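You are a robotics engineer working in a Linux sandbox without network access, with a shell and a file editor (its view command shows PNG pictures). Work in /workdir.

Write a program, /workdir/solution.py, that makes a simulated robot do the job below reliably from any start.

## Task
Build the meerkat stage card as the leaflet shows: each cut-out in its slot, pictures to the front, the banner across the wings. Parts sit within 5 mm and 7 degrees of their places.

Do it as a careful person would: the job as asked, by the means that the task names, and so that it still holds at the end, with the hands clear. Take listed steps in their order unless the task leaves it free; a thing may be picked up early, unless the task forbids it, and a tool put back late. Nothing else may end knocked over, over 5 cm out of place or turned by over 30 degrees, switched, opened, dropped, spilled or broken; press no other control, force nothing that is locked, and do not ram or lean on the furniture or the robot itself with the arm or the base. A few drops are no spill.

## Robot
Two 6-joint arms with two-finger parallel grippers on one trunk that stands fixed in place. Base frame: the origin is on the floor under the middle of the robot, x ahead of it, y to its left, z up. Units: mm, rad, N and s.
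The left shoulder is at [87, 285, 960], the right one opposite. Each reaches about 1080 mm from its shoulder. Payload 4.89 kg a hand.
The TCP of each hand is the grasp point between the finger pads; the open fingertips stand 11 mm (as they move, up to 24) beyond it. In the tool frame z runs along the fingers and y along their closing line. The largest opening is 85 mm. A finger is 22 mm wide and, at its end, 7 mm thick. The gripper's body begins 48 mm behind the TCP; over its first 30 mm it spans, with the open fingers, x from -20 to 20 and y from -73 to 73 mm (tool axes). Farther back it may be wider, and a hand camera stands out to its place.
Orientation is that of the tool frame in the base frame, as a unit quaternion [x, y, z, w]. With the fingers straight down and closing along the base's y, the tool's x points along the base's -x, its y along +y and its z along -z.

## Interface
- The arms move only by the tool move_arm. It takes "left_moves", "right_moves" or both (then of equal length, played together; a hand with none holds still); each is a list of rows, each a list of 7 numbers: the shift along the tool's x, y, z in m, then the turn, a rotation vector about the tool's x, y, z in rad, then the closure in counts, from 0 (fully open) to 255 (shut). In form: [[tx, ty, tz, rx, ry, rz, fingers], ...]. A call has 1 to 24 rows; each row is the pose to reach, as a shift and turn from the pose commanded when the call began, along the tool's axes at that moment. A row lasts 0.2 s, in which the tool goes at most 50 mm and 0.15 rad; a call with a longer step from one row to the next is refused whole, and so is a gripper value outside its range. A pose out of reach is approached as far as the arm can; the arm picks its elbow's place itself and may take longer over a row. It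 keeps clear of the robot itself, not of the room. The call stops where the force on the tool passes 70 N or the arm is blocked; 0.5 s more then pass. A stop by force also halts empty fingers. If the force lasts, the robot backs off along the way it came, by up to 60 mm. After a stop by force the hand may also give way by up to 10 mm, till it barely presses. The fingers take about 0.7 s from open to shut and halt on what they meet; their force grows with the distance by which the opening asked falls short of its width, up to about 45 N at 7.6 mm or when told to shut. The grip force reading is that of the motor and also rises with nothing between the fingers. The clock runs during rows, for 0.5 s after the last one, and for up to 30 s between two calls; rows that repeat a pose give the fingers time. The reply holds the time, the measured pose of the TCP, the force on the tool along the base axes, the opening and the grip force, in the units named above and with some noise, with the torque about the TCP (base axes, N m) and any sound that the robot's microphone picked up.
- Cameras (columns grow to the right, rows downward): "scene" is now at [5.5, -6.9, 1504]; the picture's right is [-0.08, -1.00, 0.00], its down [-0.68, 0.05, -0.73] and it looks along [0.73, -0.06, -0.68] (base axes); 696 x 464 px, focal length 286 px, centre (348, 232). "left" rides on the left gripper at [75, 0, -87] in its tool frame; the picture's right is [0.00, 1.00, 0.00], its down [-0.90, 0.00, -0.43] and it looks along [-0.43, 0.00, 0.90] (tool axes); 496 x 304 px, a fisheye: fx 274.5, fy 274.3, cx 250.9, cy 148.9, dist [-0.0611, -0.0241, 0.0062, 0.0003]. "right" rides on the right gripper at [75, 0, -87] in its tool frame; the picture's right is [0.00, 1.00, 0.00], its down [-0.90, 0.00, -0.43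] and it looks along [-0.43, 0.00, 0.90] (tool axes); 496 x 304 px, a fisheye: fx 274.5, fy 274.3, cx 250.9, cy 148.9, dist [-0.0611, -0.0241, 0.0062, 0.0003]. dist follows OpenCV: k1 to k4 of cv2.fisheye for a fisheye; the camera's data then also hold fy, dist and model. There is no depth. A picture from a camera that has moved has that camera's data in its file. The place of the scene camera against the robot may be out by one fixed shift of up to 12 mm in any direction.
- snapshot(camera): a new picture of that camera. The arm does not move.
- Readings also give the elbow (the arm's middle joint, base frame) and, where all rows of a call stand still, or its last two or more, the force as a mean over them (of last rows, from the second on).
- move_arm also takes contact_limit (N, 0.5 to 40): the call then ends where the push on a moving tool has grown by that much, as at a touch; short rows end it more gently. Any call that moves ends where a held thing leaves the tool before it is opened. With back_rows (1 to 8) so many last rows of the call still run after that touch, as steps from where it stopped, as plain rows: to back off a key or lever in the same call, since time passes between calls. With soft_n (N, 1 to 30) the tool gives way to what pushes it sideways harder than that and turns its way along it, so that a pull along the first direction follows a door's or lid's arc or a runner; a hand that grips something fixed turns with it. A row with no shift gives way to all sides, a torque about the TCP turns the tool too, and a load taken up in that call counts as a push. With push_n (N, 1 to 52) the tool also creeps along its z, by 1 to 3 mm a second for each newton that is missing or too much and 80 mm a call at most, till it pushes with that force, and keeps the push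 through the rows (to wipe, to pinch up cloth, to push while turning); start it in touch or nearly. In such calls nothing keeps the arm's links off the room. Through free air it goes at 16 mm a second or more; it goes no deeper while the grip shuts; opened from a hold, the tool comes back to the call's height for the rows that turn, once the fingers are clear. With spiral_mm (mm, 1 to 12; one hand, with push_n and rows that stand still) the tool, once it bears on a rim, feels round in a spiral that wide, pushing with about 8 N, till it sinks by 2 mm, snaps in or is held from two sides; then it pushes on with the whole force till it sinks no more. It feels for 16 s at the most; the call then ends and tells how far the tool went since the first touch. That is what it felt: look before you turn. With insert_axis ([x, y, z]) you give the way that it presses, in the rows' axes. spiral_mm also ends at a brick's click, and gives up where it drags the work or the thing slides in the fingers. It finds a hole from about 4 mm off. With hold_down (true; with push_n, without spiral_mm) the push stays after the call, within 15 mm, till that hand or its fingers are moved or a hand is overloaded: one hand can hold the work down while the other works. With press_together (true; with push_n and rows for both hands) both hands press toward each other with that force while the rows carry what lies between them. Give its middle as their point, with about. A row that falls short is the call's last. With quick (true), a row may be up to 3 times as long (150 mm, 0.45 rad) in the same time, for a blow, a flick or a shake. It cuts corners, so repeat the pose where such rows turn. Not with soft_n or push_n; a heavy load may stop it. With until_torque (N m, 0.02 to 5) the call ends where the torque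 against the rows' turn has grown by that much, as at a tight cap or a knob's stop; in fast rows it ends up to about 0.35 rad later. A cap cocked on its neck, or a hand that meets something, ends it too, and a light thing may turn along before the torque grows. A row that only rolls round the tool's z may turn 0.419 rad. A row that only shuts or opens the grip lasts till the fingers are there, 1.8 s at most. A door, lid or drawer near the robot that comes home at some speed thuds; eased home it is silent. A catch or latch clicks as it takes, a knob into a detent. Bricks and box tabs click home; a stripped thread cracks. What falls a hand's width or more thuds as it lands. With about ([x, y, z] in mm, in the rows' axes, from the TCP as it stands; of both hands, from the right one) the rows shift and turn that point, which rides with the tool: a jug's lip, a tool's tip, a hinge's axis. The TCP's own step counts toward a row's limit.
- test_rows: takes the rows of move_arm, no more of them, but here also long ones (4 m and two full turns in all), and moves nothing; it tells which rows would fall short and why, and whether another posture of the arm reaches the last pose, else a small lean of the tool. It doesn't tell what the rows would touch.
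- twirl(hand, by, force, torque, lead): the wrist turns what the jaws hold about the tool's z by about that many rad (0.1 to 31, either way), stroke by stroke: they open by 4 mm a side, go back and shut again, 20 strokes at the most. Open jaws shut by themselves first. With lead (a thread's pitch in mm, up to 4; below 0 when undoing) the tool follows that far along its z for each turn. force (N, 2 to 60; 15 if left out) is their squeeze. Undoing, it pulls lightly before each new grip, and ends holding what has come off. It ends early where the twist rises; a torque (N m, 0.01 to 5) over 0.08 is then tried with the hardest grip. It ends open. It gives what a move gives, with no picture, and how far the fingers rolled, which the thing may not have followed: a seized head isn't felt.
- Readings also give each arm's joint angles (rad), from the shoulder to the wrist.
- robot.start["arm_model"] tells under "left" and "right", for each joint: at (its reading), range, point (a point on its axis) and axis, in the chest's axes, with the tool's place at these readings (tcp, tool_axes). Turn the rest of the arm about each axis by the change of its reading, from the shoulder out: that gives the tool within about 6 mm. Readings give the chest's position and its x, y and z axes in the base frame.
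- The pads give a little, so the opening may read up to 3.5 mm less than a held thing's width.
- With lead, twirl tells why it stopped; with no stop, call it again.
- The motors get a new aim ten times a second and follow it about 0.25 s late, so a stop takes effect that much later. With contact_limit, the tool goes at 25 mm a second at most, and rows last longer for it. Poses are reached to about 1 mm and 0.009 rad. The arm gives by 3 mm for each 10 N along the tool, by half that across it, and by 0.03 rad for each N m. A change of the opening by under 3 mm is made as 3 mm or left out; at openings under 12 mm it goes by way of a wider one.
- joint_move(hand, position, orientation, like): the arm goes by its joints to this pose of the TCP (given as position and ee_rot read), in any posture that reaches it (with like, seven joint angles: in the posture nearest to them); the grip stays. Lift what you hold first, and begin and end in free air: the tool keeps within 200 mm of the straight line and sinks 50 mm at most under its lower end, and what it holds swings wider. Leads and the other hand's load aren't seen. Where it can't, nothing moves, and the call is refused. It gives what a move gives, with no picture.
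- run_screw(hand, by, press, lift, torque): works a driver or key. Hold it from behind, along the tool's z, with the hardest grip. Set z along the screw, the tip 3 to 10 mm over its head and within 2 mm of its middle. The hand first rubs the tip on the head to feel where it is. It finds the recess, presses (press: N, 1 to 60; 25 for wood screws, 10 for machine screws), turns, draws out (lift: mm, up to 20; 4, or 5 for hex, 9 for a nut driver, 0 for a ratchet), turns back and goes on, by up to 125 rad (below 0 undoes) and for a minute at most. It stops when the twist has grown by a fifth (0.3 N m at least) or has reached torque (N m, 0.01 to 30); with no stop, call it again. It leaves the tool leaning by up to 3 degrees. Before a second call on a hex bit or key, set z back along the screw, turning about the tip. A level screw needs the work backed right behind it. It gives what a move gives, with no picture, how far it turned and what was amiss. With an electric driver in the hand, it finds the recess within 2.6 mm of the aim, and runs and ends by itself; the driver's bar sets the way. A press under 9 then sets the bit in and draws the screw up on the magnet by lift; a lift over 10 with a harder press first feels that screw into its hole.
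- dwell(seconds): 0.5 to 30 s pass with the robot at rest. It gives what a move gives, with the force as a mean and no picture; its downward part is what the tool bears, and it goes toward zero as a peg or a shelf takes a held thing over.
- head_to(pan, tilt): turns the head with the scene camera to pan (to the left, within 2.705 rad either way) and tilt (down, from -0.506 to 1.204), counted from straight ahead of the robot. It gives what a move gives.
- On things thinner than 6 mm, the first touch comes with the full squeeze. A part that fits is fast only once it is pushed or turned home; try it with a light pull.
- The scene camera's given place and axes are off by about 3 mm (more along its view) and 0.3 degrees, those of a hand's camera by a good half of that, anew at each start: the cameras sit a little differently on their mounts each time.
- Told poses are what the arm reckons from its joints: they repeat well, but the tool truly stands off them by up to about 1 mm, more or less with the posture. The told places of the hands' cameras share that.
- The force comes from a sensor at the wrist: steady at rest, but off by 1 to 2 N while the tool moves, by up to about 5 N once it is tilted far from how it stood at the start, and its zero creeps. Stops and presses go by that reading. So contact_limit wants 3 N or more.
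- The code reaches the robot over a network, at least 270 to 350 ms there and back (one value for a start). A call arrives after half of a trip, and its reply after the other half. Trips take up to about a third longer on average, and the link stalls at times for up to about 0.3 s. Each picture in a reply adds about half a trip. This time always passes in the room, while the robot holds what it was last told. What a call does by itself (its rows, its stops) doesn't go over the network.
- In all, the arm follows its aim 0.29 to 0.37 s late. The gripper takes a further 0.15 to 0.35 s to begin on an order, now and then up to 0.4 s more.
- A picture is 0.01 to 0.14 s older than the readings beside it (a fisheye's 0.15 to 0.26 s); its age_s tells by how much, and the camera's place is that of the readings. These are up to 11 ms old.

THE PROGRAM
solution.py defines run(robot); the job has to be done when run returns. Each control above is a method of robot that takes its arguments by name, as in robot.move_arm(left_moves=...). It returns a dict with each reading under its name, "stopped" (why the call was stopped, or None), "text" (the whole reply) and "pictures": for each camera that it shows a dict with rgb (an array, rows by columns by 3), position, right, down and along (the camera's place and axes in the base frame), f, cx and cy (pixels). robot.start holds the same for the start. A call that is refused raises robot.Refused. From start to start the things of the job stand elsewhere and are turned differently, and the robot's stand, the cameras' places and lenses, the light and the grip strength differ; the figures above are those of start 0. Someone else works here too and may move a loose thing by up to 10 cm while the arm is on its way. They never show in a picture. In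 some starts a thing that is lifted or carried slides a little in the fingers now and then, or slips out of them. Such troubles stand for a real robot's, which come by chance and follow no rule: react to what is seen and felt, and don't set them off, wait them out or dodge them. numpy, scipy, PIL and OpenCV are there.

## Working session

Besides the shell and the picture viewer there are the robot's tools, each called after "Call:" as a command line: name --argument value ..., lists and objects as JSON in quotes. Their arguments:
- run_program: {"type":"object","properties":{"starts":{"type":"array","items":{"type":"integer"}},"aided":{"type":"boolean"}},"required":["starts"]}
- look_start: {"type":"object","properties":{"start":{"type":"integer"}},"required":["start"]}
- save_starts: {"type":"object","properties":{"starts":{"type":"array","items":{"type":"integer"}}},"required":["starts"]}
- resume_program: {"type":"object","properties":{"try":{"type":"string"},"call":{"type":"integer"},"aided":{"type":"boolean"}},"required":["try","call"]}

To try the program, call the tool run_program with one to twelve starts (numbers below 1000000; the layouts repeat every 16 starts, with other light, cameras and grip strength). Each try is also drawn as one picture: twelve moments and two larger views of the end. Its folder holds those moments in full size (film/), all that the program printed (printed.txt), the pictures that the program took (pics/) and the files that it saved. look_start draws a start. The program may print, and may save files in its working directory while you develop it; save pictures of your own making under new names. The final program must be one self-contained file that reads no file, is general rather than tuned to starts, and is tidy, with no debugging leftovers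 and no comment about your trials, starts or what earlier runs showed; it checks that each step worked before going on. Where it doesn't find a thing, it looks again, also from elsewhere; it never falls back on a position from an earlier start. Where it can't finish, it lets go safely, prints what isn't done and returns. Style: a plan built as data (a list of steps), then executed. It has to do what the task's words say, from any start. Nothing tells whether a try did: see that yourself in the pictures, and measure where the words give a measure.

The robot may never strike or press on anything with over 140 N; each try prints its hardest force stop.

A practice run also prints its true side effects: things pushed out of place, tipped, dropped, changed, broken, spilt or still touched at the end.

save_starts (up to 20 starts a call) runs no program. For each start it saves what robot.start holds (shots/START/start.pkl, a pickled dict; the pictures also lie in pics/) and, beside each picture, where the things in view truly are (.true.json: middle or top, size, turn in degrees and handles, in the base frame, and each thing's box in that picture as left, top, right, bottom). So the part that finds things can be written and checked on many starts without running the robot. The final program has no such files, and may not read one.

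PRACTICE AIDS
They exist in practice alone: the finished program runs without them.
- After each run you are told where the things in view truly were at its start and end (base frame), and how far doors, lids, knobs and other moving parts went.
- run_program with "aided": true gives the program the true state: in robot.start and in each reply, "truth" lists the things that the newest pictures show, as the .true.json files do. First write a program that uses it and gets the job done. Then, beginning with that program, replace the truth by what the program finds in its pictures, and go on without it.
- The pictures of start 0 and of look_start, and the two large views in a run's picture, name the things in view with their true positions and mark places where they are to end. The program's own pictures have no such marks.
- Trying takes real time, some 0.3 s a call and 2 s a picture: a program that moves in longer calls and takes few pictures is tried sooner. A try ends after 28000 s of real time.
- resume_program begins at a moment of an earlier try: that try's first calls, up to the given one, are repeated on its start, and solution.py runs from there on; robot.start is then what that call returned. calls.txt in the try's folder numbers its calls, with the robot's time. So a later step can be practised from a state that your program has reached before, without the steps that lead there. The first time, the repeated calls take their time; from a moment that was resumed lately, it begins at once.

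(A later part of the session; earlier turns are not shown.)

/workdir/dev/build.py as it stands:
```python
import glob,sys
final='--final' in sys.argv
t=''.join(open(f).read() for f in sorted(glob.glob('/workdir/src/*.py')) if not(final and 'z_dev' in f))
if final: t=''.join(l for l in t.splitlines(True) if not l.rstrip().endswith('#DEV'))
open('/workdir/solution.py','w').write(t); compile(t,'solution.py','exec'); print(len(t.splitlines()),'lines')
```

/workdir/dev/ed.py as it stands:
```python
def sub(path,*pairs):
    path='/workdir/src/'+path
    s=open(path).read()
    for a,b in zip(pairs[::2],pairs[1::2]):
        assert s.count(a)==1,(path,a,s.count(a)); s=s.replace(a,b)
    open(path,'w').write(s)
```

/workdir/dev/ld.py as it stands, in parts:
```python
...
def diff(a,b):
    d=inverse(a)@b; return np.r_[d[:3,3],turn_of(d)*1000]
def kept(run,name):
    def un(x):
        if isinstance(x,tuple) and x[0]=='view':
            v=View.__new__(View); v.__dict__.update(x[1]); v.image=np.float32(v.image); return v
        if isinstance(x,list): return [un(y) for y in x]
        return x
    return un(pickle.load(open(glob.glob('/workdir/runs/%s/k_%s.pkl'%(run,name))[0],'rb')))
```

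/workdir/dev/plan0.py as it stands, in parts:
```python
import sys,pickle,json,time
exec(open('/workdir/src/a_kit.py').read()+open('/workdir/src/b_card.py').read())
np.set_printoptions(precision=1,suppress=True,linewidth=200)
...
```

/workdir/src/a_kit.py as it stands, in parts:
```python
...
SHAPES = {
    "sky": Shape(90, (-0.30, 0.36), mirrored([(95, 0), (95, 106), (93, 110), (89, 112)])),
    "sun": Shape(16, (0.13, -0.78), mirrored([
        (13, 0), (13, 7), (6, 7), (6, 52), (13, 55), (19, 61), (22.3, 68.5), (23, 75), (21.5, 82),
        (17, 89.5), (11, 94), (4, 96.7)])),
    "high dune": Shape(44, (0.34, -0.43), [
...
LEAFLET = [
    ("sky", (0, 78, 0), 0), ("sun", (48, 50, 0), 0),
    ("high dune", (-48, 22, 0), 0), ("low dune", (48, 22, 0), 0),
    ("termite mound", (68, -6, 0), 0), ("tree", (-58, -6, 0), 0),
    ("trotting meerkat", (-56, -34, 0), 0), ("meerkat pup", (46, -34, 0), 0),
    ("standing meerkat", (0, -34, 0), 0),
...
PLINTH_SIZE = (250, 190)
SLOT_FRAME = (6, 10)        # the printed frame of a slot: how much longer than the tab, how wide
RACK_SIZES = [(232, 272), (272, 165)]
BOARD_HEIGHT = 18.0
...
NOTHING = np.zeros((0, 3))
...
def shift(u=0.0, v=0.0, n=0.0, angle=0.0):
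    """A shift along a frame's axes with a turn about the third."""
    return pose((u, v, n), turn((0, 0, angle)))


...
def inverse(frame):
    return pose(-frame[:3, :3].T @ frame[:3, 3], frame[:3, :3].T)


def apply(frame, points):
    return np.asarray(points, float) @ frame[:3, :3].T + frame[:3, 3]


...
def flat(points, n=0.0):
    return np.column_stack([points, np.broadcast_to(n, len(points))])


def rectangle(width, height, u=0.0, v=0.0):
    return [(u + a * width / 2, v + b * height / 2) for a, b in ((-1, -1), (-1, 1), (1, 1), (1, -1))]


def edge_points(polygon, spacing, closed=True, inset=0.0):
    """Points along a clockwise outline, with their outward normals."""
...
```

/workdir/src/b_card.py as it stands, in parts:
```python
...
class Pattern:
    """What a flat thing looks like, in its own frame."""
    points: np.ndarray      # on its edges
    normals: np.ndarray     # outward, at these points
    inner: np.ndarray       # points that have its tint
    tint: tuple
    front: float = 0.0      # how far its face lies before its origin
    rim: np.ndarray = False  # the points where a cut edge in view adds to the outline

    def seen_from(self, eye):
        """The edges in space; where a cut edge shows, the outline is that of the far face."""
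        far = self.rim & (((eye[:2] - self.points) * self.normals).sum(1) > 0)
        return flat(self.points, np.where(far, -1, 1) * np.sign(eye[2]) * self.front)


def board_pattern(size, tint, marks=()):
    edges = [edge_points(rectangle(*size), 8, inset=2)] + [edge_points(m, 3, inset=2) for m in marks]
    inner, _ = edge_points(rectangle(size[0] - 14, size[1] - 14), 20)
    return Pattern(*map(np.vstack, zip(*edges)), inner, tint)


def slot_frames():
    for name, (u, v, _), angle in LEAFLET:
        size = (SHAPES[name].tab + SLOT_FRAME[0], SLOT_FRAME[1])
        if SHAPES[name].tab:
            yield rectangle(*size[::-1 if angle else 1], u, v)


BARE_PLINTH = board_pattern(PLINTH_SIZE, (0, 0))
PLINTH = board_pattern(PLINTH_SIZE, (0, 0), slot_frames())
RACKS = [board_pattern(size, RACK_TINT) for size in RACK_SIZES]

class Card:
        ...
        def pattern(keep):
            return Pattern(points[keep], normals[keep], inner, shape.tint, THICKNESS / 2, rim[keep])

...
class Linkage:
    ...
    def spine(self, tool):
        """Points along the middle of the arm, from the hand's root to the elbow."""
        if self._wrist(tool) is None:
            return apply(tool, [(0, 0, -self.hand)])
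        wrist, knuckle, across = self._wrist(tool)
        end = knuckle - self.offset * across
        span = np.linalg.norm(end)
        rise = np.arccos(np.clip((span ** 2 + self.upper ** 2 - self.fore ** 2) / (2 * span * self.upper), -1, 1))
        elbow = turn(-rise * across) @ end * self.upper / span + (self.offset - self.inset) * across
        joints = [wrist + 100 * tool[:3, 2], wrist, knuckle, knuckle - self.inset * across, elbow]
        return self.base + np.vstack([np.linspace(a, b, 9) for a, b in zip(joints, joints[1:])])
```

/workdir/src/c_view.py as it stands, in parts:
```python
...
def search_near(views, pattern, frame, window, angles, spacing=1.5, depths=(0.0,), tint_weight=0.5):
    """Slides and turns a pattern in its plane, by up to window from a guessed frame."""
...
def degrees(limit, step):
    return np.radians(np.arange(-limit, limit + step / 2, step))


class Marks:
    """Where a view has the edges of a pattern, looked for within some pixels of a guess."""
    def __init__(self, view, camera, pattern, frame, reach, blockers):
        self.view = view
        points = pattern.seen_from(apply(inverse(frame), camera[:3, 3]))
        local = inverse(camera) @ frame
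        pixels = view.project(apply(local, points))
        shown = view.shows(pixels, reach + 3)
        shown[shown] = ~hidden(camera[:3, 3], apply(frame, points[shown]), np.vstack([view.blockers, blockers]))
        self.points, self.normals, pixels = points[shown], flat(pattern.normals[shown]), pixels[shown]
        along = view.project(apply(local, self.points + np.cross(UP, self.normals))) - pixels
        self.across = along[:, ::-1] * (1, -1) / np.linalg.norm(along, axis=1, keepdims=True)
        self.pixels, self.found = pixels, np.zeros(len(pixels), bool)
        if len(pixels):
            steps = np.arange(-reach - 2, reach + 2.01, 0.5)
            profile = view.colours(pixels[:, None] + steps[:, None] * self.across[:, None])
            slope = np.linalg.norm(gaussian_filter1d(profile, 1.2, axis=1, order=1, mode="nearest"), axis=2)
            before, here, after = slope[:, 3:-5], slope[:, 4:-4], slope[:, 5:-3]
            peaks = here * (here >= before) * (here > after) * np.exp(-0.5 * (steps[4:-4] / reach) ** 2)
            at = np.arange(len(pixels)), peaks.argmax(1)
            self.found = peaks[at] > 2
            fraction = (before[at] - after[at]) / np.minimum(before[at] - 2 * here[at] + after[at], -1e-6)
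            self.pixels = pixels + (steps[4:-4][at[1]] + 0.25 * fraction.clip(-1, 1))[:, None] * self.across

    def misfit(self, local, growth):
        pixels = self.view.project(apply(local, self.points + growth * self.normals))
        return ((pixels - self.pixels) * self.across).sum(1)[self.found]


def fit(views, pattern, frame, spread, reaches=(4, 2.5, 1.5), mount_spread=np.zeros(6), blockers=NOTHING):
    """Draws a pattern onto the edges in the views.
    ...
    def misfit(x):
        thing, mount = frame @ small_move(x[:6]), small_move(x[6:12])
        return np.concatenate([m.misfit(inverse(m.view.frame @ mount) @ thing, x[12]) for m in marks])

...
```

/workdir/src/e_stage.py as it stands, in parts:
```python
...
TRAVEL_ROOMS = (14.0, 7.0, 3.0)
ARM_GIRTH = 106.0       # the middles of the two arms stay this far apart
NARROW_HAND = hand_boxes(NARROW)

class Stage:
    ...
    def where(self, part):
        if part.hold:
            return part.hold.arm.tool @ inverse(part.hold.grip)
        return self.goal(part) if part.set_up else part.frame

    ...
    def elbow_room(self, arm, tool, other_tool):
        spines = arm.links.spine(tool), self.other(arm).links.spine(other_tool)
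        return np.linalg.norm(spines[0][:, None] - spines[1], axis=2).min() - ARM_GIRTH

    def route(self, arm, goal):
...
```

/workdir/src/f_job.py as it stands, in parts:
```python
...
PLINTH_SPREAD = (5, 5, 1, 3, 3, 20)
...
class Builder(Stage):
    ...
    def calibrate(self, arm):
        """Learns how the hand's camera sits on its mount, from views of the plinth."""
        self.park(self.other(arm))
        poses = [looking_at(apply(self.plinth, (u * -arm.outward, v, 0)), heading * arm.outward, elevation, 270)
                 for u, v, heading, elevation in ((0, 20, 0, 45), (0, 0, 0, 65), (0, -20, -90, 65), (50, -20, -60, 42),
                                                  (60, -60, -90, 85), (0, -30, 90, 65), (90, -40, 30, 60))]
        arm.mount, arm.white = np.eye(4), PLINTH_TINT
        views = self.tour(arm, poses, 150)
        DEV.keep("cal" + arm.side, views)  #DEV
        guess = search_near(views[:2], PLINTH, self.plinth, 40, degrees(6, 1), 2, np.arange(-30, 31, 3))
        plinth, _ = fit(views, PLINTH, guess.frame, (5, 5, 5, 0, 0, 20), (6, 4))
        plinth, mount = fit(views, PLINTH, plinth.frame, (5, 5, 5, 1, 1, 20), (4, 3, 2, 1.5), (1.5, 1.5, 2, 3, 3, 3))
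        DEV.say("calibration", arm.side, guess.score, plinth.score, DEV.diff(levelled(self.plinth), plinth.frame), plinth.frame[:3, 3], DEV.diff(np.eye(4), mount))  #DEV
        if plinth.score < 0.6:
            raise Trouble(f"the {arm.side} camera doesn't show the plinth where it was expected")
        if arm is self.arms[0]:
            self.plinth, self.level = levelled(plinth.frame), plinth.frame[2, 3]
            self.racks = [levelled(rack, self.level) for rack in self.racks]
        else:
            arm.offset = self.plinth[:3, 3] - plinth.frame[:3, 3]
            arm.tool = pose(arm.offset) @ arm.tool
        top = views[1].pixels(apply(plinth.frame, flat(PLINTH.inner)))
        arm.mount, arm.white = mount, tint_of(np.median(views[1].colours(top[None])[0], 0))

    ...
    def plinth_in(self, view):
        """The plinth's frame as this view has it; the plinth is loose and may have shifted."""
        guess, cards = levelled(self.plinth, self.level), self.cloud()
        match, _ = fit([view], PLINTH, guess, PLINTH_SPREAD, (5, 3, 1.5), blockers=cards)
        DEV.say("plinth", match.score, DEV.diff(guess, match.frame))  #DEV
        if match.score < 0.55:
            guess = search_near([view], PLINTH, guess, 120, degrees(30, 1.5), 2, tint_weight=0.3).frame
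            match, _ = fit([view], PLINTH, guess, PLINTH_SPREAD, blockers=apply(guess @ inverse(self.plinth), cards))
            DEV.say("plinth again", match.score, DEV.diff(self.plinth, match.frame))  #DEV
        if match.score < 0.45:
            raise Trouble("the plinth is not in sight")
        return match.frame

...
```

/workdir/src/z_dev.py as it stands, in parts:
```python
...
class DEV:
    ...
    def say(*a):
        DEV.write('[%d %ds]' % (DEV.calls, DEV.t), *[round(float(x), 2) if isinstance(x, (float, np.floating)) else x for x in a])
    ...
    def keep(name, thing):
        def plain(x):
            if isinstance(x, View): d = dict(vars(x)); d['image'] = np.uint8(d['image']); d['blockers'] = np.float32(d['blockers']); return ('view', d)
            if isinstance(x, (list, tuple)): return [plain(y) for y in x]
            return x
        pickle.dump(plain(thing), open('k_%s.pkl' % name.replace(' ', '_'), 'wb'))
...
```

View /workdir/pics/a.png

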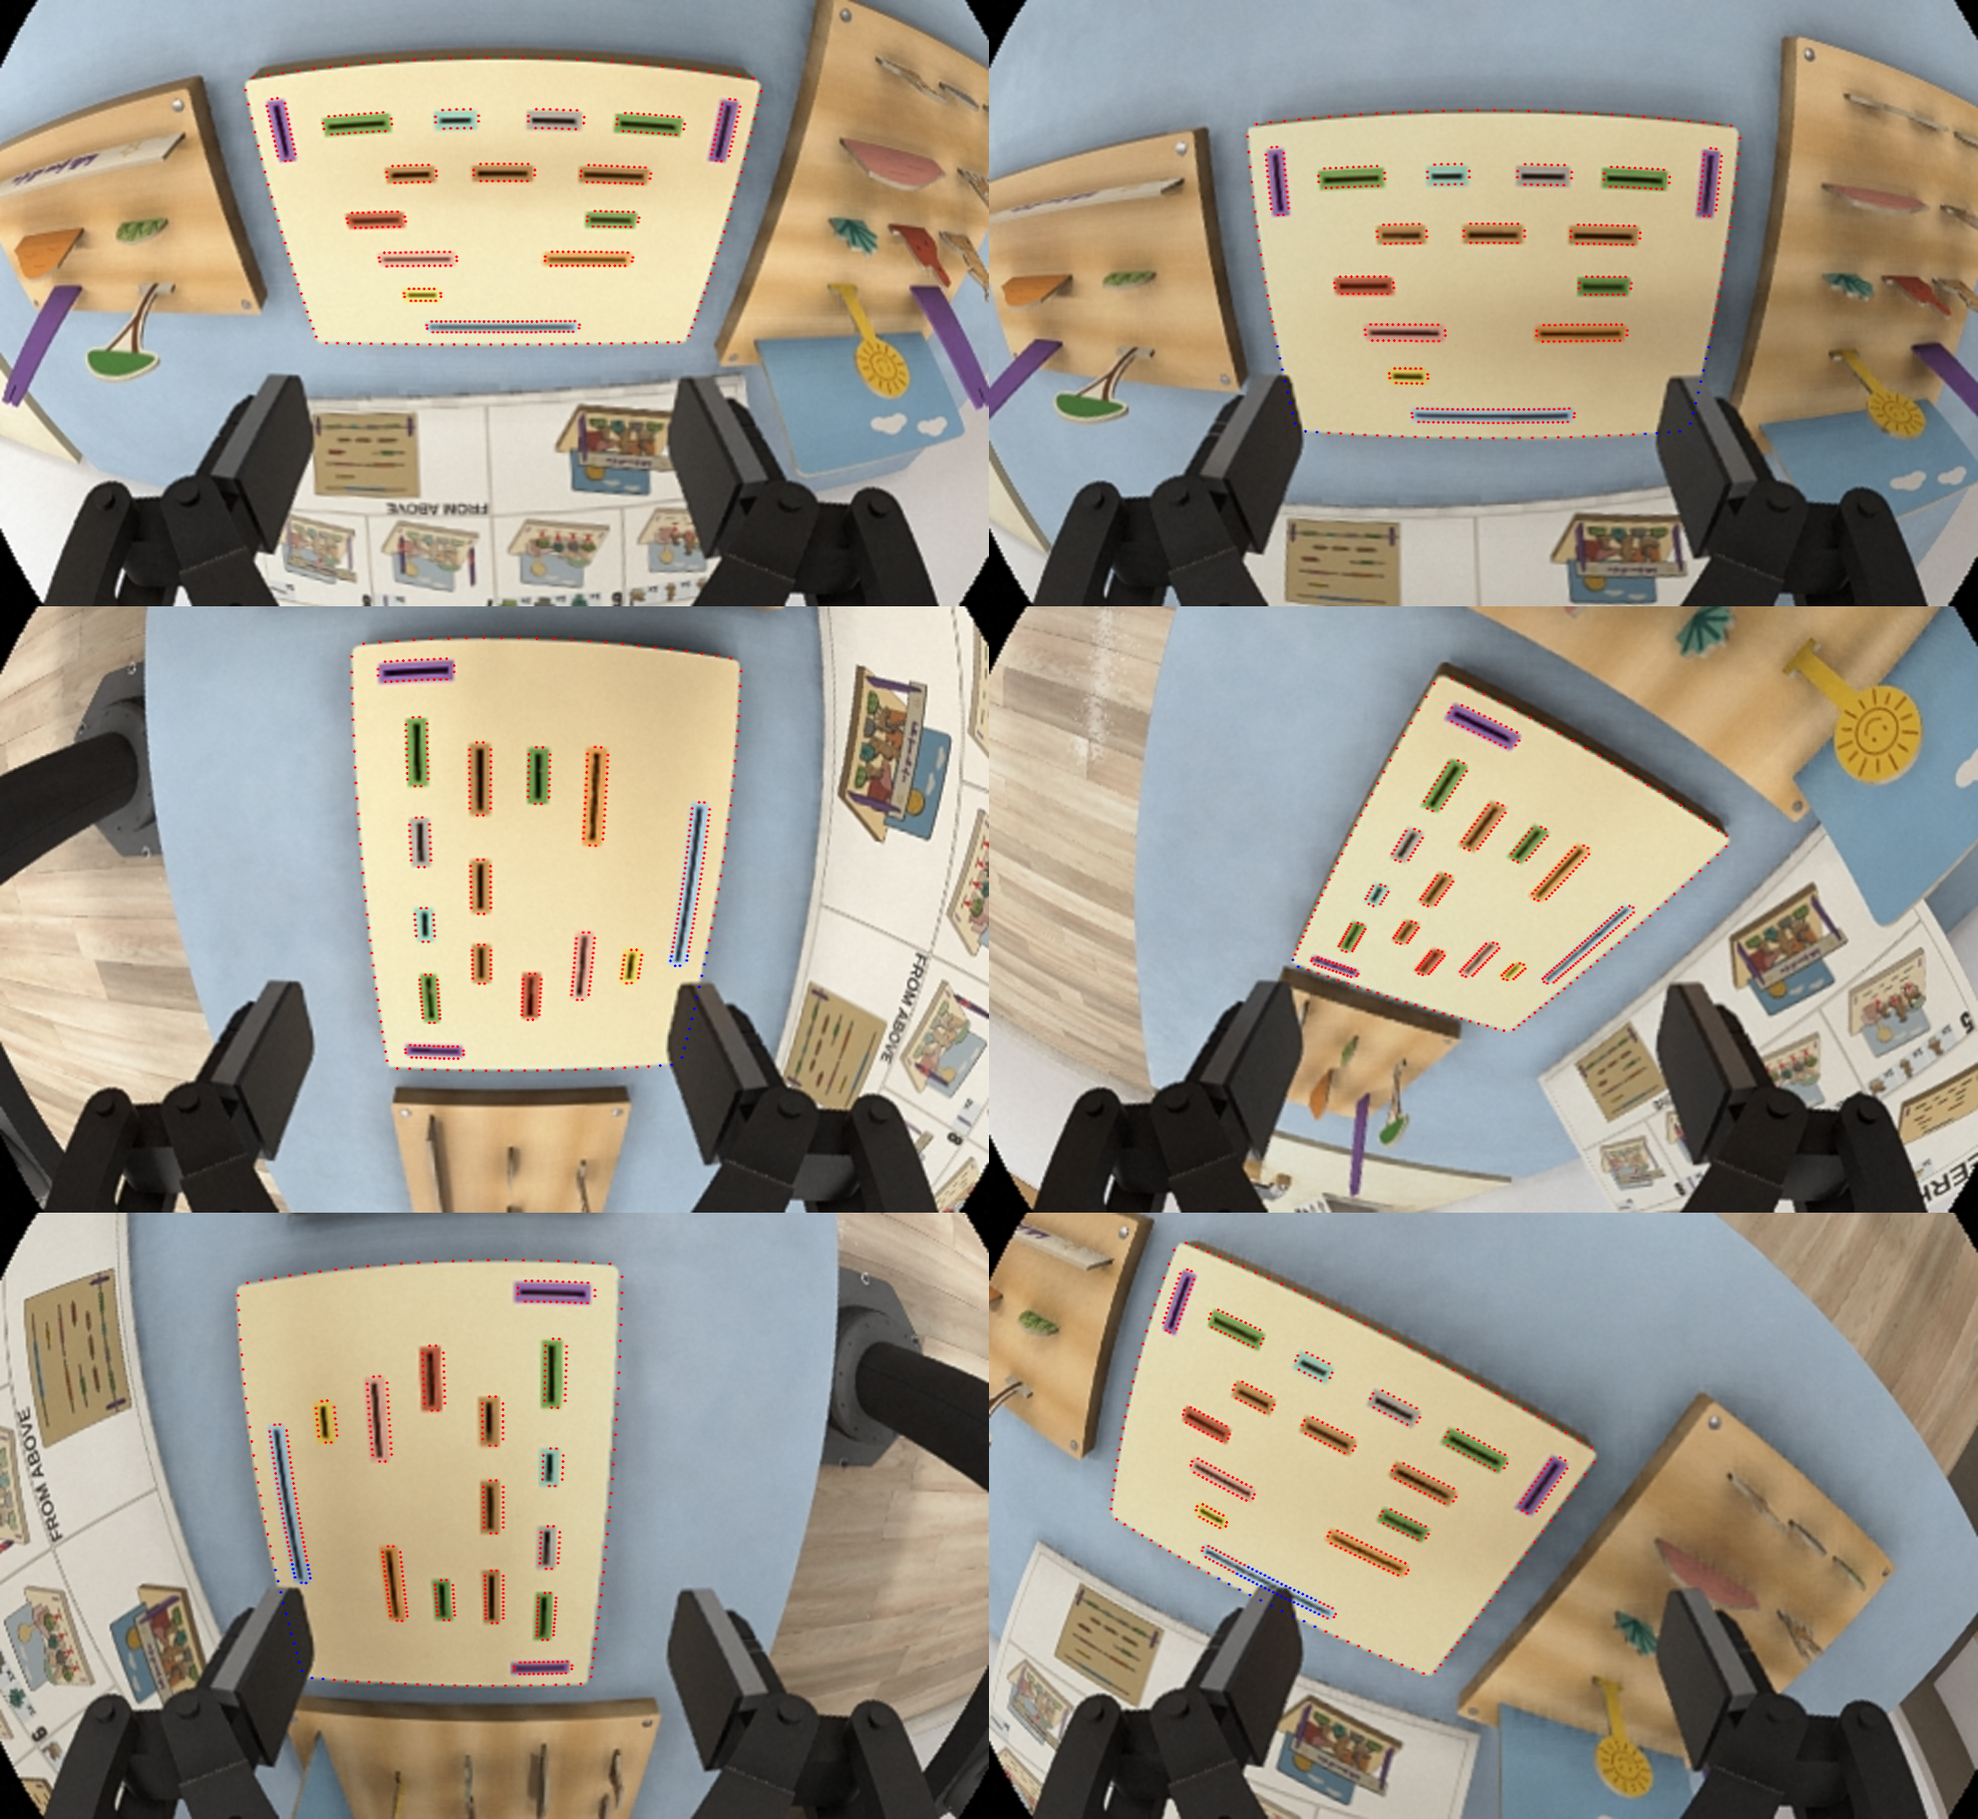

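```bash
cd /workdir && python3 - <<'E'
exec(open('dev/ed.py').read())
sub('b_card.py','''    rim: np.ndarray = False  # the points where a cut edge in view adds to the outline
''','''    rim: np.ndarray = False  # the points where a cut edge in view adds to the outline
    dark: np.ndarray = False  # the points that lie on a dark line instead of an edge
''','''def board_pattern(size, tint, marks=()):
    edges = [edge_points(rectangle(*size), 8, inset=2)] + [edge_points(m, 3, inset=2) for m in marks]
    inner, _ = edge_points(rectangle(size[0] - 14, size[1] - 14), 20)
    return Pattern(*map(np.vstack, zip(*edges)), inner, tint)


def slot_frames():
    for name, (u, v, _), angle in LEAFLET:
        size = (SHAPES[name].tab + SLOT_FRAME[0], SLOT_FRAME[1])
        if SHAPES[name].tab:
            yield rectangle(*size[::-1 if angle else 1], u, v)


BARE_PLINTH = board_pattern(PLINTH_SIZE, (0, 0))
PLINTH = board_pattern(PLINTH_SIZE, (0, 0), slot_frames())
''','''def board_pattern(size, tint, slots=()):
    """A board's outline, with the middle lines of its slots and the ends of their printed frames."""
    edges, lines = [edge_points(rectangle(*size), 6, inset=2)], []
    for length, place in slots:
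        def stroke(*ends):
            return edge_points(apply(place, flat(ends))[:, :2], 3, closed=False, inset=2)

        end = length / 2 + SLOT_BORDER
        edges += [stroke((-end, -5), (-end, 5)), stroke((end, 5), (end, -5))]
        lines.append(stroke((-length / 2, 0), (length / 2, 0)))
    points, normals = map(np.vstack, zip(*edges, *lines))
    inner, _ = edge_points(rectangle(size[0] - 14, size[1] - 14), 20)
    return Pattern(points, normals, inner, tint, dark=np.arange(len(points)) >= sum(len(p) for p, _ in edges))


def plinth_pattern(empty):
    """The plinth with these entries of the leaflet still to be filled."""
    return board_pattern(PLINTH_SIZE, (0, 0), [(SHAPES[name].tab, shift(*place, angle))
                                               for name, place, angle in empty if SHAPES[name].tab])


BARE_PLINTH = board_pattern(PLINTH_SIZE, (0, 0))
PLINTH = plinth_pattern(LEAFLET)
''')
sub('a_kit.py','''SLOT_FRAME = (6, 10)        # the printed frame of a slot: how much longer than the tab, how wide
''','''SLOT_BORDER = 3.0           # the printed frame of a slot stands out this far at its ends
''')
sub('c_view.py','''            slope = np.linalg.norm(gaussian_filter1d(profile, 1.2, axis=1, order=1, mode="nearest"), axis=2)
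''','''            slope = np.linalg.norm(gaussian_filter1d(profile, 1.2, axis=1, order=1, mode="nearest"), axis=2)
            valley = gaussian_filter1d(profile.sum(2), 3, axis=1, order=2, mode="nearest")
            slope = np.where(np.broadcast_to(pattern.dark, shown.shape)[shown, None], valley, slope)
''')
E
python3 - <<'E'
exec(open('/workdir/dev/ld.py').read())
for run,side,P in (('014_start0','left',(820,0)),('014_start6','right',(820,-50)),('014_start13','right',(870,-50)),('014_start4','left',(870,50))):
  views=kept(run,'cal'+side)
  P=shift(*P,758,-np.pi/2)
  g=search_near(views[:2], BARE_PLINTH, P@shift(7,9,-9), 40, degrees(6, 1), 2, np.arange(-30, 31, 3))
  plinth,_=fit(views,PLINTH,g.frame,(5,5,5,0,0,20),(6,4))
  plinth,mount=fit(views,PLINTH,plinth.frame,(5,5,5,1,1,20),(4,3,2,1.5),(1.5,1.5,2,3,3,3))
  print(g.score,diff(P,g.frame),plinth.score,diff(P,plinth.frame),diff(np.eye(4),mount))
  for v in views:
    v.frame=v.frame@mount
    m,_=fit([v],PLINTH,plinth.frame,(5,5,1,3,3,20),(3,2,1.5)); 
    M=Marks(v,v.frame,PLINTH,m.frame,1.5,NOTHING); e=M.misfit(inverse(v.frame)@m.frame,0)
    print('   ',round(m.score,2),diff(plinth.frame,m.frame),e.std().round(2))
E
```

```text
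1.1523368 [3.28 1.98 0.   0.   0.   0.  ] 0.9089861751152074 [-0.5   0.97  0.29  0.    1.14 -0.69] [ 2.55  0.19  1.22  1.98  3.21 -1.86]
    0.92 [ 0.15 -0.02  0.12 -0.51  0.52  0.28] 0.21
    0.91 [-0.15  0.04 -0.05 -0.1   1.28  0.9 ] 0.22
    0.88 [ 0.15  0.13 -0.02 -0.36  0.25 -0.61] 0.26
    0.87 [-0.15 -0.18  0.08 -0.47 -0.19 -0.1 ] 0.3
    0.95 [-0.11 -0.06  0.3   0.1  -0.18 -0.09] 0.2
    0.91 [ 0.11 -0.    0.26 -0.39  1.58 -0.06] 0.24
    0.92 [-0.07  0.09 -0.24  1.44  1.69  0.47] 0.17
0.9866314 [-0.72 -2.02  3.    0.    0.    0.  ] 0.8236686390532545 [-1.24  0.76  1.44  0.48  0.68 -1.39] [-0.85  1.91  0.51  1.57  2.99 -1.31]
    0.81 [ 0.06 -0.18  0.47  1.23  0.15 -0.1 ] 0.42
    0.9 [-0.24  0.24 -0.32  0.09  0.1   0.52] 0.21
    0.76 [-0.25 -0.17  0.24 -0.5   0.17  0.8 ] 0.42
    0.78 [ 0.74 -0.28  0.73  0.71  0.28 -0.02] 0.45
    0.84 [ 0.32  0.03  0.32  1.   -1.25 -0.7 ] 0.4
    0.8 [-0.   -0.03 -0.35 -0.64  1.07 -0.67] 0.41
    0.87 [ 0.33 -0.16  0.38  1.22 -0.51 -0.87] 0.29
1.1239386 [-0.72 -4.02  0.    0.    0.    0.  ] 0.8469626168224299 [ 0.26 -2.24  0.88 -0.67  0.64  0.74] [-0.36  1.74  0.86 -0.35 -2.26 -0.63]
    0.88 [-0.01  0.08 -0.27 -1.59  0.48  0.45] 0.29
    0.82 [ 0.06 -0.01 -0.06 -0.61  0.75  0.43] 0.3
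    0.82 [-0.28  0.03  0.31 -0.44  0.18  0.48] 0.32
    0.85 [ 0.2  -0.17  0.48 -0.91  1.79  0.12] 0.38
    0.85 [ 0.22 -0.03  0.07 -0.57 -0.13  0.69] 0.34
    0.86 [ 0.05  0.09  0.03 -0.24  0.2  -0.44] 0.32
    0.85 [ 0.16 -0.14  0.19 -0.52 -0.16 -0.5 ] 0.28
1.1324627 [-0.72 -4.02  0.    0.    0.   17.45] 0.903114186851211 [-0.62  0.44 -0.12  0.3  -0.2   0.85] [-0.34  2.26  0.89 -1.31  0.25  4.  ]
    0.94 [ 0.08 -0.08  0.02  0.53 -0.1  -0.56] 0.2
    0.91 [ 0.19  0.1   0.12 -1.29 -0.45  0.59] 0.19
    0.91 [ 0.03  0.06  0.05  0.04  0.8  -0.47] 0.25
    0.86 [-0.33 -0.14  0.44 -1.14 -0.6  -1.15] 0.35
    0.86 [-0.38 -0.03  0.31  0.3   0.38  1.5 ] 0.33
    0.89 [ 0.01 -0.03  0.12 -0.13 -0.5  -0.6 ] 0.26
    0.92 [-0.16  0.01 -0.14  0.65  0.4   0.89] 0.2
```

```bash
cd /workdir && tail -12 runs/014_start4/dev.txt | cut -c1-230; ls runs/014_start4/film
```

```text
      mv l 8 [800.  353.9 816.9] err [-0.3 -0.1 -0.2  4.2 -0.4 -4. ] f [-2.  -0.8 -0.1] gap 13.3 {'contact_limit': 8} 
      mv l 1 [800.  353.9 817. ] err [0.  0.  0.1 0.  0.  0. ] f [-2.  -1.1  0. ] gap 2.9  
      mv l 7 [799.8 353.8 847.7] err [-0.2 -0.1  0.7  0.   0.   0. ] f [-1.1 -0.9 -0.4] gap 2.9  
      mv l 10 [837.2  80.2 846.6] err [ 0.7  0.1 -0.1 -2.9  1.3  2.1] f [-1.7 -0.5  0.1] gap 2.9  
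      mv r 1 [ 559.9 -449.7 1049.6] err [0.5 0.  0.  0.  0.  0. ] f [ 0.3 -0.2 -0.4] gap 85.3  
      mv r 19 [623.9  63.3 915.5] err [ -7.4 -43.7  10.8   2.9  63.6   3.4] f [-0.1 -0.9  0.6] gap 85.3   right hand out of reach, approached as far as the arm can: row 16 (row 16: the arm would meet the other arm; short by 11.0 m
[170 441s] TROUBLE the right arm did not get through: it fell short
      mv l 3 [836.5  80.1 847.5] err [ 0.   0.   0.8 -2.9  1.3  2.1] f [-1.5 -0.4 -0.1] gap 2.9  
      mv r 5 [623.9  62.9 915.6] err [ -7.4 -44.1  10.9   2.9  63.6   3.4] f [ 0.2 -1.1  0.7] gap 85.3   right hand out of reach, approached as far as the arm can: row 1 (row 1: the arm would meet the other arm; short by 15.0 mm a
[172 444s] TROUBLE the right arm did not get through: it fell short
      mv r 18 [ 559.3 -449.4 1051.4] err [-0.6  0.7  1.4 -4.  -2.   2. ] f [ 0.3 -0.4 -0.5] gap 85.3  
      mv l 19 [ 559.8  449.6 1050.6] err [-0.1 -0.3  0.6  6.   0.  -2. ] f [ 0.1 -1.4 -0.8] gap 2.9  
00_0s.png
01_21s.png
02_46s.png
03_65s.png
04_89s.png
05_118s.png
06_151s.png
07_198s.png
08_251s.png
09_297s.png
10_369s.png
11_454s.png
```

```bash
cd /workdir && python3 - <<'E'
exec(open('dev/ed.py').read())
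sub('e_stage.py','''ARM_GIRTH = 106.0       # the middles of the two arms stay this far apart
''','''ARM_RADII = np.append(np.linspace(42, 60, 9), np.full(27, 66))      # along an arm's spine
''','''        return np.linalg.norm(spines[0][:, None] - spines[1], axis=2).min() - ARM_GIRTH
''','''        return (np.linalg.norm(spines[0][:, None] - spines[1], axis=2) - ARM_RADII[:, None] - ARM_RADII).min()
''')
sub('b_card.py','''            return apply(tool, [(0, 0, -self.hand)])
''','''            return apply(tool, [(0, 0, -self.hand)] * 36)
''')
sub('f_job.py','search_near(views[:2], PLINTH,','search_near(views[:2], BARE_PLINTH,',
'''        match, _ = fit([view], PLINTH, guess, PLINTH_SPREAD, (5, 3, 1.5), blockers=cards)
''','''        pattern = plinth_pattern([entry for entry, part in zip(LEAFLET, self.parts) if not part.set_up])
        match, _ = fit([view], pattern, guess, PLINTH_SPREAD, (5, 3, 1.5), blockers=cards)
''','search_near([view], PLINTH, guess, 120','search_near([view], BARE_PLINTH, guess, 120','fit([view], PLINTH, guess, PLINTH_SPREAD, blockers','fit([view], pattern, guess, PLINTH_SPREAD, blockers',
'''        DEV.say("plinth", match.score, DEV.diff(guess, match.frame))  #DEV
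''','''        DEV.say("plinth", match.score, DEV.diff(guess, match.frame))  #DEV
        DEV.keep(f"{DEV.calls:03}_plinth", (view, [p.set_up for p in self.parts], guess, match.frame, cards))  #DEV
''')
E
python3 dev/dry.py "[(50,50),(50,-50)]"; python3 dev/build.py
```

```text
# 50 50
take sky l 40 [ 1 98] -2.5 | take sun l 30 [ 8 84] -3.1 | take high dune r -40 [ 5 18] -0.6 | pass high dune l 50 [-5 37] -1.0 | (9s) take low dune r -40 [23 22] -1.4 | take termite m l 10 [-2 35] -0.4 | take tree r -30 [ 6 64] -0.3 | take trotting  l -30 [15 38] -4.4 | take meerkat p l 0 [-4 14] 0.7 | take standing  l 0 [ 1 54] 0.1 | take boulder l 0 [-6 14] -2.3 | take aloe l -20 [-4 11] -0.3 | take grass l 10 [-4 12] -1.3 | take grass r 0 [1 8] -0.0 | take wing l 0 [  1 100] 0.8 | take wing r 0 [  1 100] 0.8 | take banner r -10 [-2 12] -0.3 | 
time 23.68569254875183 2030

# 50 -50
take sky l 60 [-21 106] -4.4 | take sun l 40 [-12  71] -1.7 | pass sun r -40 [-5 92] -4.1 | (8s) take high dune r -40 [ 5 18] -0.6 | pass high dune l 50 [-5 37] -1.0 | (8s) take low dune r -40 [15 24] -1.1 | take termite m r -50 [-1 20] -2.2 | take tree r -10 [ 4 63] 0.3 | take trotting  r -50 [13 42] -3.7 | take meerkat p l 20 [ 1 15] 0.2 | take standing  l 10 [ 1 53] -0.1 | take boulder l 0 [-6 14] -2.3 | take aloe r -40 [-6 19] -1.2 | take grass l 10 [-4 12] -1.3 | take grass r 0 [1 8] -0.0 | take wing l 0 [  1 100] 0.8 | take wing r 0 [  1 100] 0.8 | take banner r 0 [-3 12] -0.1 | 
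time 29.566298484802246 4133
1225 lines
```

Call:
run_program --starts '[0,4,6]' --aided true

```text
start 0: the program ran to its end; ended at 569 s after 232 calls; force stops 0; side effects: stage aloe is still touched; picture: runs/015_start0/film.png
truly, at the start (base frame, mm): sky panel middle [915.0, 275.0, 807.0], turned -90.0 degrees; sun cut-out middle [860.0, 235.0, 800.0], turned -90.0 degrees; high dune cut-out middle [805.0, -335.0, 777.0], turned -90.0 degrees; low dune cut-out middle [750.0, 230.0, 772.0], turned -90.0 degrees; tree cut-out middle [860.0, -240.0, 793.0], turned -90.0 degrees; termite mound cut-out middle [805.0, 275.0, 781.0], turned -90.0 degrees; trotting meerkat cut-out middle [750.0, 330.0, 777.0], turned -90.0 degrees; standing meerkat cut-out middle [805.0, 337.0, 790.0], turned -90.0 degrees; meerkat pup cut-out middle [695.0, 213.0, 771.0], turned -90.0 degrees; grass cut-out middle [695.0, 335.0, 762.0], turned -90.0 degrees; grass cut-out middle [805.0, -225.0, 762.0], turned -90.0 degrees; boulder cut-out middle [695.0, 275.0, 762.0], turned -90.0 degrees; aloe cut-out middle [805.0, 213.0, 768.0], turned -90.0 degrees; purple wing middle [860.0, 335.0, 811.0], turned -90.0 degrees; purple wing middle [860.0, -350.0, 811.0], turned -90.0 degrees; greeting banner middle [750.0, -295.0, 763.0], turned -90.0 degrees
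truly, at the end (base frame, mm): sky panel middle [898.0, 0.0, 807.0], turned -90.0 degrees; sun cut-out middle [868.0, -48.0, 800.0], turned -90.0 degrees; high dune cut-out middle [842.0, 48.0, 777.0], turned -90.0 degrees; low dune cut-out middle [842.0, -48.0, 772.0], turned -90.0 degrees; tree cut-out middle [814.0, 58.0, 793.0], turned -90.0 degrees; termite mound cut-out middle [814.0, -67.0, 781.0], turned -90.0 degrees; trotting meerkat cut-out middle [786.0, 56.0, 777.0], turned -89.0 degrees; standing meerkat cut-out middle [786.0, 0.0, 790.0], turned -90.0 degrees; meerkat pup cut-out middle [786.0, -46.0, 771.0], turned -90.0 degrees; grass cut-out middle [695.0, 335.0, 762.0], turned -90.0 degrees; grass cut-out middle [805.0, -225.0, 762.0], turned -90.0 degrees; boulder cut-out middle [756.0, 24.0, 762.0], turned -90.0 degrees; aloe cut-out middle [565.0, 451.0, 1026.0], turned 0.0 degrees; purple wing middle [860.0, 335.0, 811.0], turned -90.0 degrees; purple wing middle [860.0, -350.0, 811.0], turned -90.0 degrees; greeting banner middle [750.0, -295.0, 763.0], turned -90.0 degrees
trouble the plinth is not in sight
trouble the plinth is not in sight

start 4: the program ran to its end; ended at 644 s after 258 calls; force stops 0; side effects: none; picture: runs/015_start4/film.png
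truly, at the start (base frame, mm): sky panel middle [965.0, 325.0, 807.0], turned -90.0 degrees; sun cut-out middle [910.0, 285.0, 800.0], turned -90.0 degrees; high dune cut-out middle [855.0, -285.0, 777.0], turned -90.0 degrees; low dune cut-out middle [800.0, 280.0, 772.0], turned -90.0 degrees; tree cut-out middle [910.0, -190.0, 793.0], turned -90.0 degrees; termite mound cut-out middle [855.0, 325.0, 781.0], turned -90.0 degrees; trotting meerkat cut-out middle [800.0, 380.0, 777.0], turned -90.0 degrees; standing meerkat cut-out middle [855.0, 387.0, 790.0], turned -90.0 degrees; meerkat pup cut-out middle [745.0, 263.0, 771.0], turned -90.0 degrees; grass cut-out middle [745.0, 385.0, 762.0], turned -90.0 degrees; grass cut-out middle [855.0, -175.0, 762.0], turned -90.0 degrees; boulder cut-out middle [745.0, 325.0, 762.0], turned -90.0 degrees; aloe cut-out middle [855.0, 263.0, 768.0], turned -90.0 degrees; purple wing middle [910.0, 385.0, 811.0], turned -90.0 degrees; purple wing middle [910.0, -300.0, 811.0], turned -90.0 degrees; greeting banner middle [800.0, -245.0, 763.0], turned -90.0 degrees
truly, at the end (base frame, mm): sky panel middle [948.0, 50.0, 807.0], turned -90.0 degrees; sun cut-out middle [920.0, 2.0, 800.0], turned -90.0 degrees; high dune cut-out middle [892.0, 98.0, 777.0], turned -90.0 degrees; low dune cut-out middle [892.0, 2.0, 772.0], turned -90.0 degrees; tree cut-out middle [864.0, 107.0, 793.0], turned -90.0 degrees; termite mound cut-out middle [864.0, -18.0, 781.0], turned -90.0 degrees; trotting meerkat cut-out middle [836.0, 106.0, 777.0], turned -90.0 degrees; standing meerkat cut-out middle [855.0, 387.0, 790.0], turned -90.0 degrees; meerkat pup cut-out middle [745.0, 263.0, 771.0], turned -90.0 degrees; grass cut-out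 middle [745.0, 385.0, 762.0], turned -90.0 degrees; grass cut-out middle [806.0, -20.0, 762.0], turned -90.0 degrees; boulder cut-out middle [745.0, 325.0, 762.0], turned -90.0 degrees; aloe cut-out middle [855.0, 263.0, 768.0], turned -90.0 degrees; purple wing middle [806.0, 161.0, 811.0], turned 0.0 degrees; purple wing middle [806.0, -60.0, 811.0], turned 180.0 degrees; greeting banner middle [806.0, 51.0, 867.0], turned -90.0 degrees
trouble the right arm did not get through: it fell short
trouble the right arm did not get through: it fell short
trouble the right arm did not get through: it fell short
trouble the right arm did not get through: it fell short
trouble the right arm did not get through: it fell short
trouble the right arm did not get through: it fell short
trouble the right arm did not get through: it fell short
trouble the right arm did not get through: it fell short
trouble the right arm did not get through: it fell short
trouble the right arm did not get through: it fell short

start 6: the program ran to its end; ended at 491 s after 205 calls; force stops 0; side effects: stage aloe is still touched; picture: runs/015_start6/film.png
truly, at the start (base frame, mm): sky panel middle [915.0, 225.0, 807.0], turned -90.0 degrees; sun cut-out middle [860.0, 185.0, 800.0], turned -90.0 degrees; high dune cut-out middle [805.0, -385.0, 777.0], turned -90.0 degrees; low dune cut-out middle [750.0, 180.0, 772.0], turned -90.0 degrees; tree cut-out middle [860.0, -290.0, 793.0], turned -90.0 degrees; termite mound cut-out middle [805.0, 225.0, 781.0], turned -90.0 degrees; trotting meerkat cut-out middle [750.0, 280.0, 777.0], turned -90.0 degrees; standing meerkat cut-out middle [805.0, 287.0, 790.0], turned -90.0 degrees; meerkat pup cut-out middle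 [695.0, 163.0, 771.0], turned -90.0 degrees; grass cut-out middle [695.0, 285.0, 762.0], turned -90.0 degrees; grass cut-out middle [805.0, -275.0, 762.0], turned -90.0 degrees; boulder cut-out middle [695.0, 225.0, 762.0], turned -90.0 degrees; aloe cut-out middle [805.0, 163.0, 768.0], turned -90.0 degrees; purple wing middle [860.0, 285.0, 811.0], turned -90.0 degrees; purple wing middle [860.0, -400.0, 811.0], turned -90.0 degrees; greeting banner middle [750.0, -345.0, 763.0], turned -90.0 degrees
truly, at the end (base frame, mm): sky panel middle [898.0, -50.0, 807.0], turned -90.0 degrees; sun cut-out middle [870.0, -98.0, 800.0], turned -90.0 degrees; high dune cut-out middle [805.0, -386.0, 777.0], turned -90.0 degrees; low dune cut-out middle [850.0, -53.0, 759.0], turned -116.0 degrees; tree cut-out middle [814.0, 8.0, 793.0], turned -90.0 degrees; termite mound cut-out middle [814.0, -117.0, 781.0], turned -90.0 degrees; trotting meerkat cut-out middle [786.0, 6.0, 777.0], turned -90.0 degrees; standing meerkat cut-out middle [786.0, -50.0, 790.0], turned -90.0 degrees; meerkat pup cut-out middle [786.0, -96.0, 771.0], turned -90.0 degrees; grass cut-out middle [695.0, 285.0, 762.0], turned -90.0 degrees; grass cut-out middle [805.0, -275.0, 762.0], turned -90.0 degrees; boulder cut-out middle [756.0, -26.0, 762.0], turned -90.0 degrees; aloe cut-out middle [568.0, -451.0, 1029.0], turned 0.0 degrees; purple wing middle [860.0, 285.0, 811.0], turned -90.0 degrees; purple wing middle [860.0, -400.0, 811.0], turned -90.0 degrees; greeting banner middle [750.0, -345.0, 763.0], turned -90.0 degrees
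trouble the high dune slipped out of the fingers
trouble the high dune was not found
trouble the low dune slipped out of the fingers
trouble the low dune was not found
trouble the plinth is not in sight
trouble the plinth is not in sight
```

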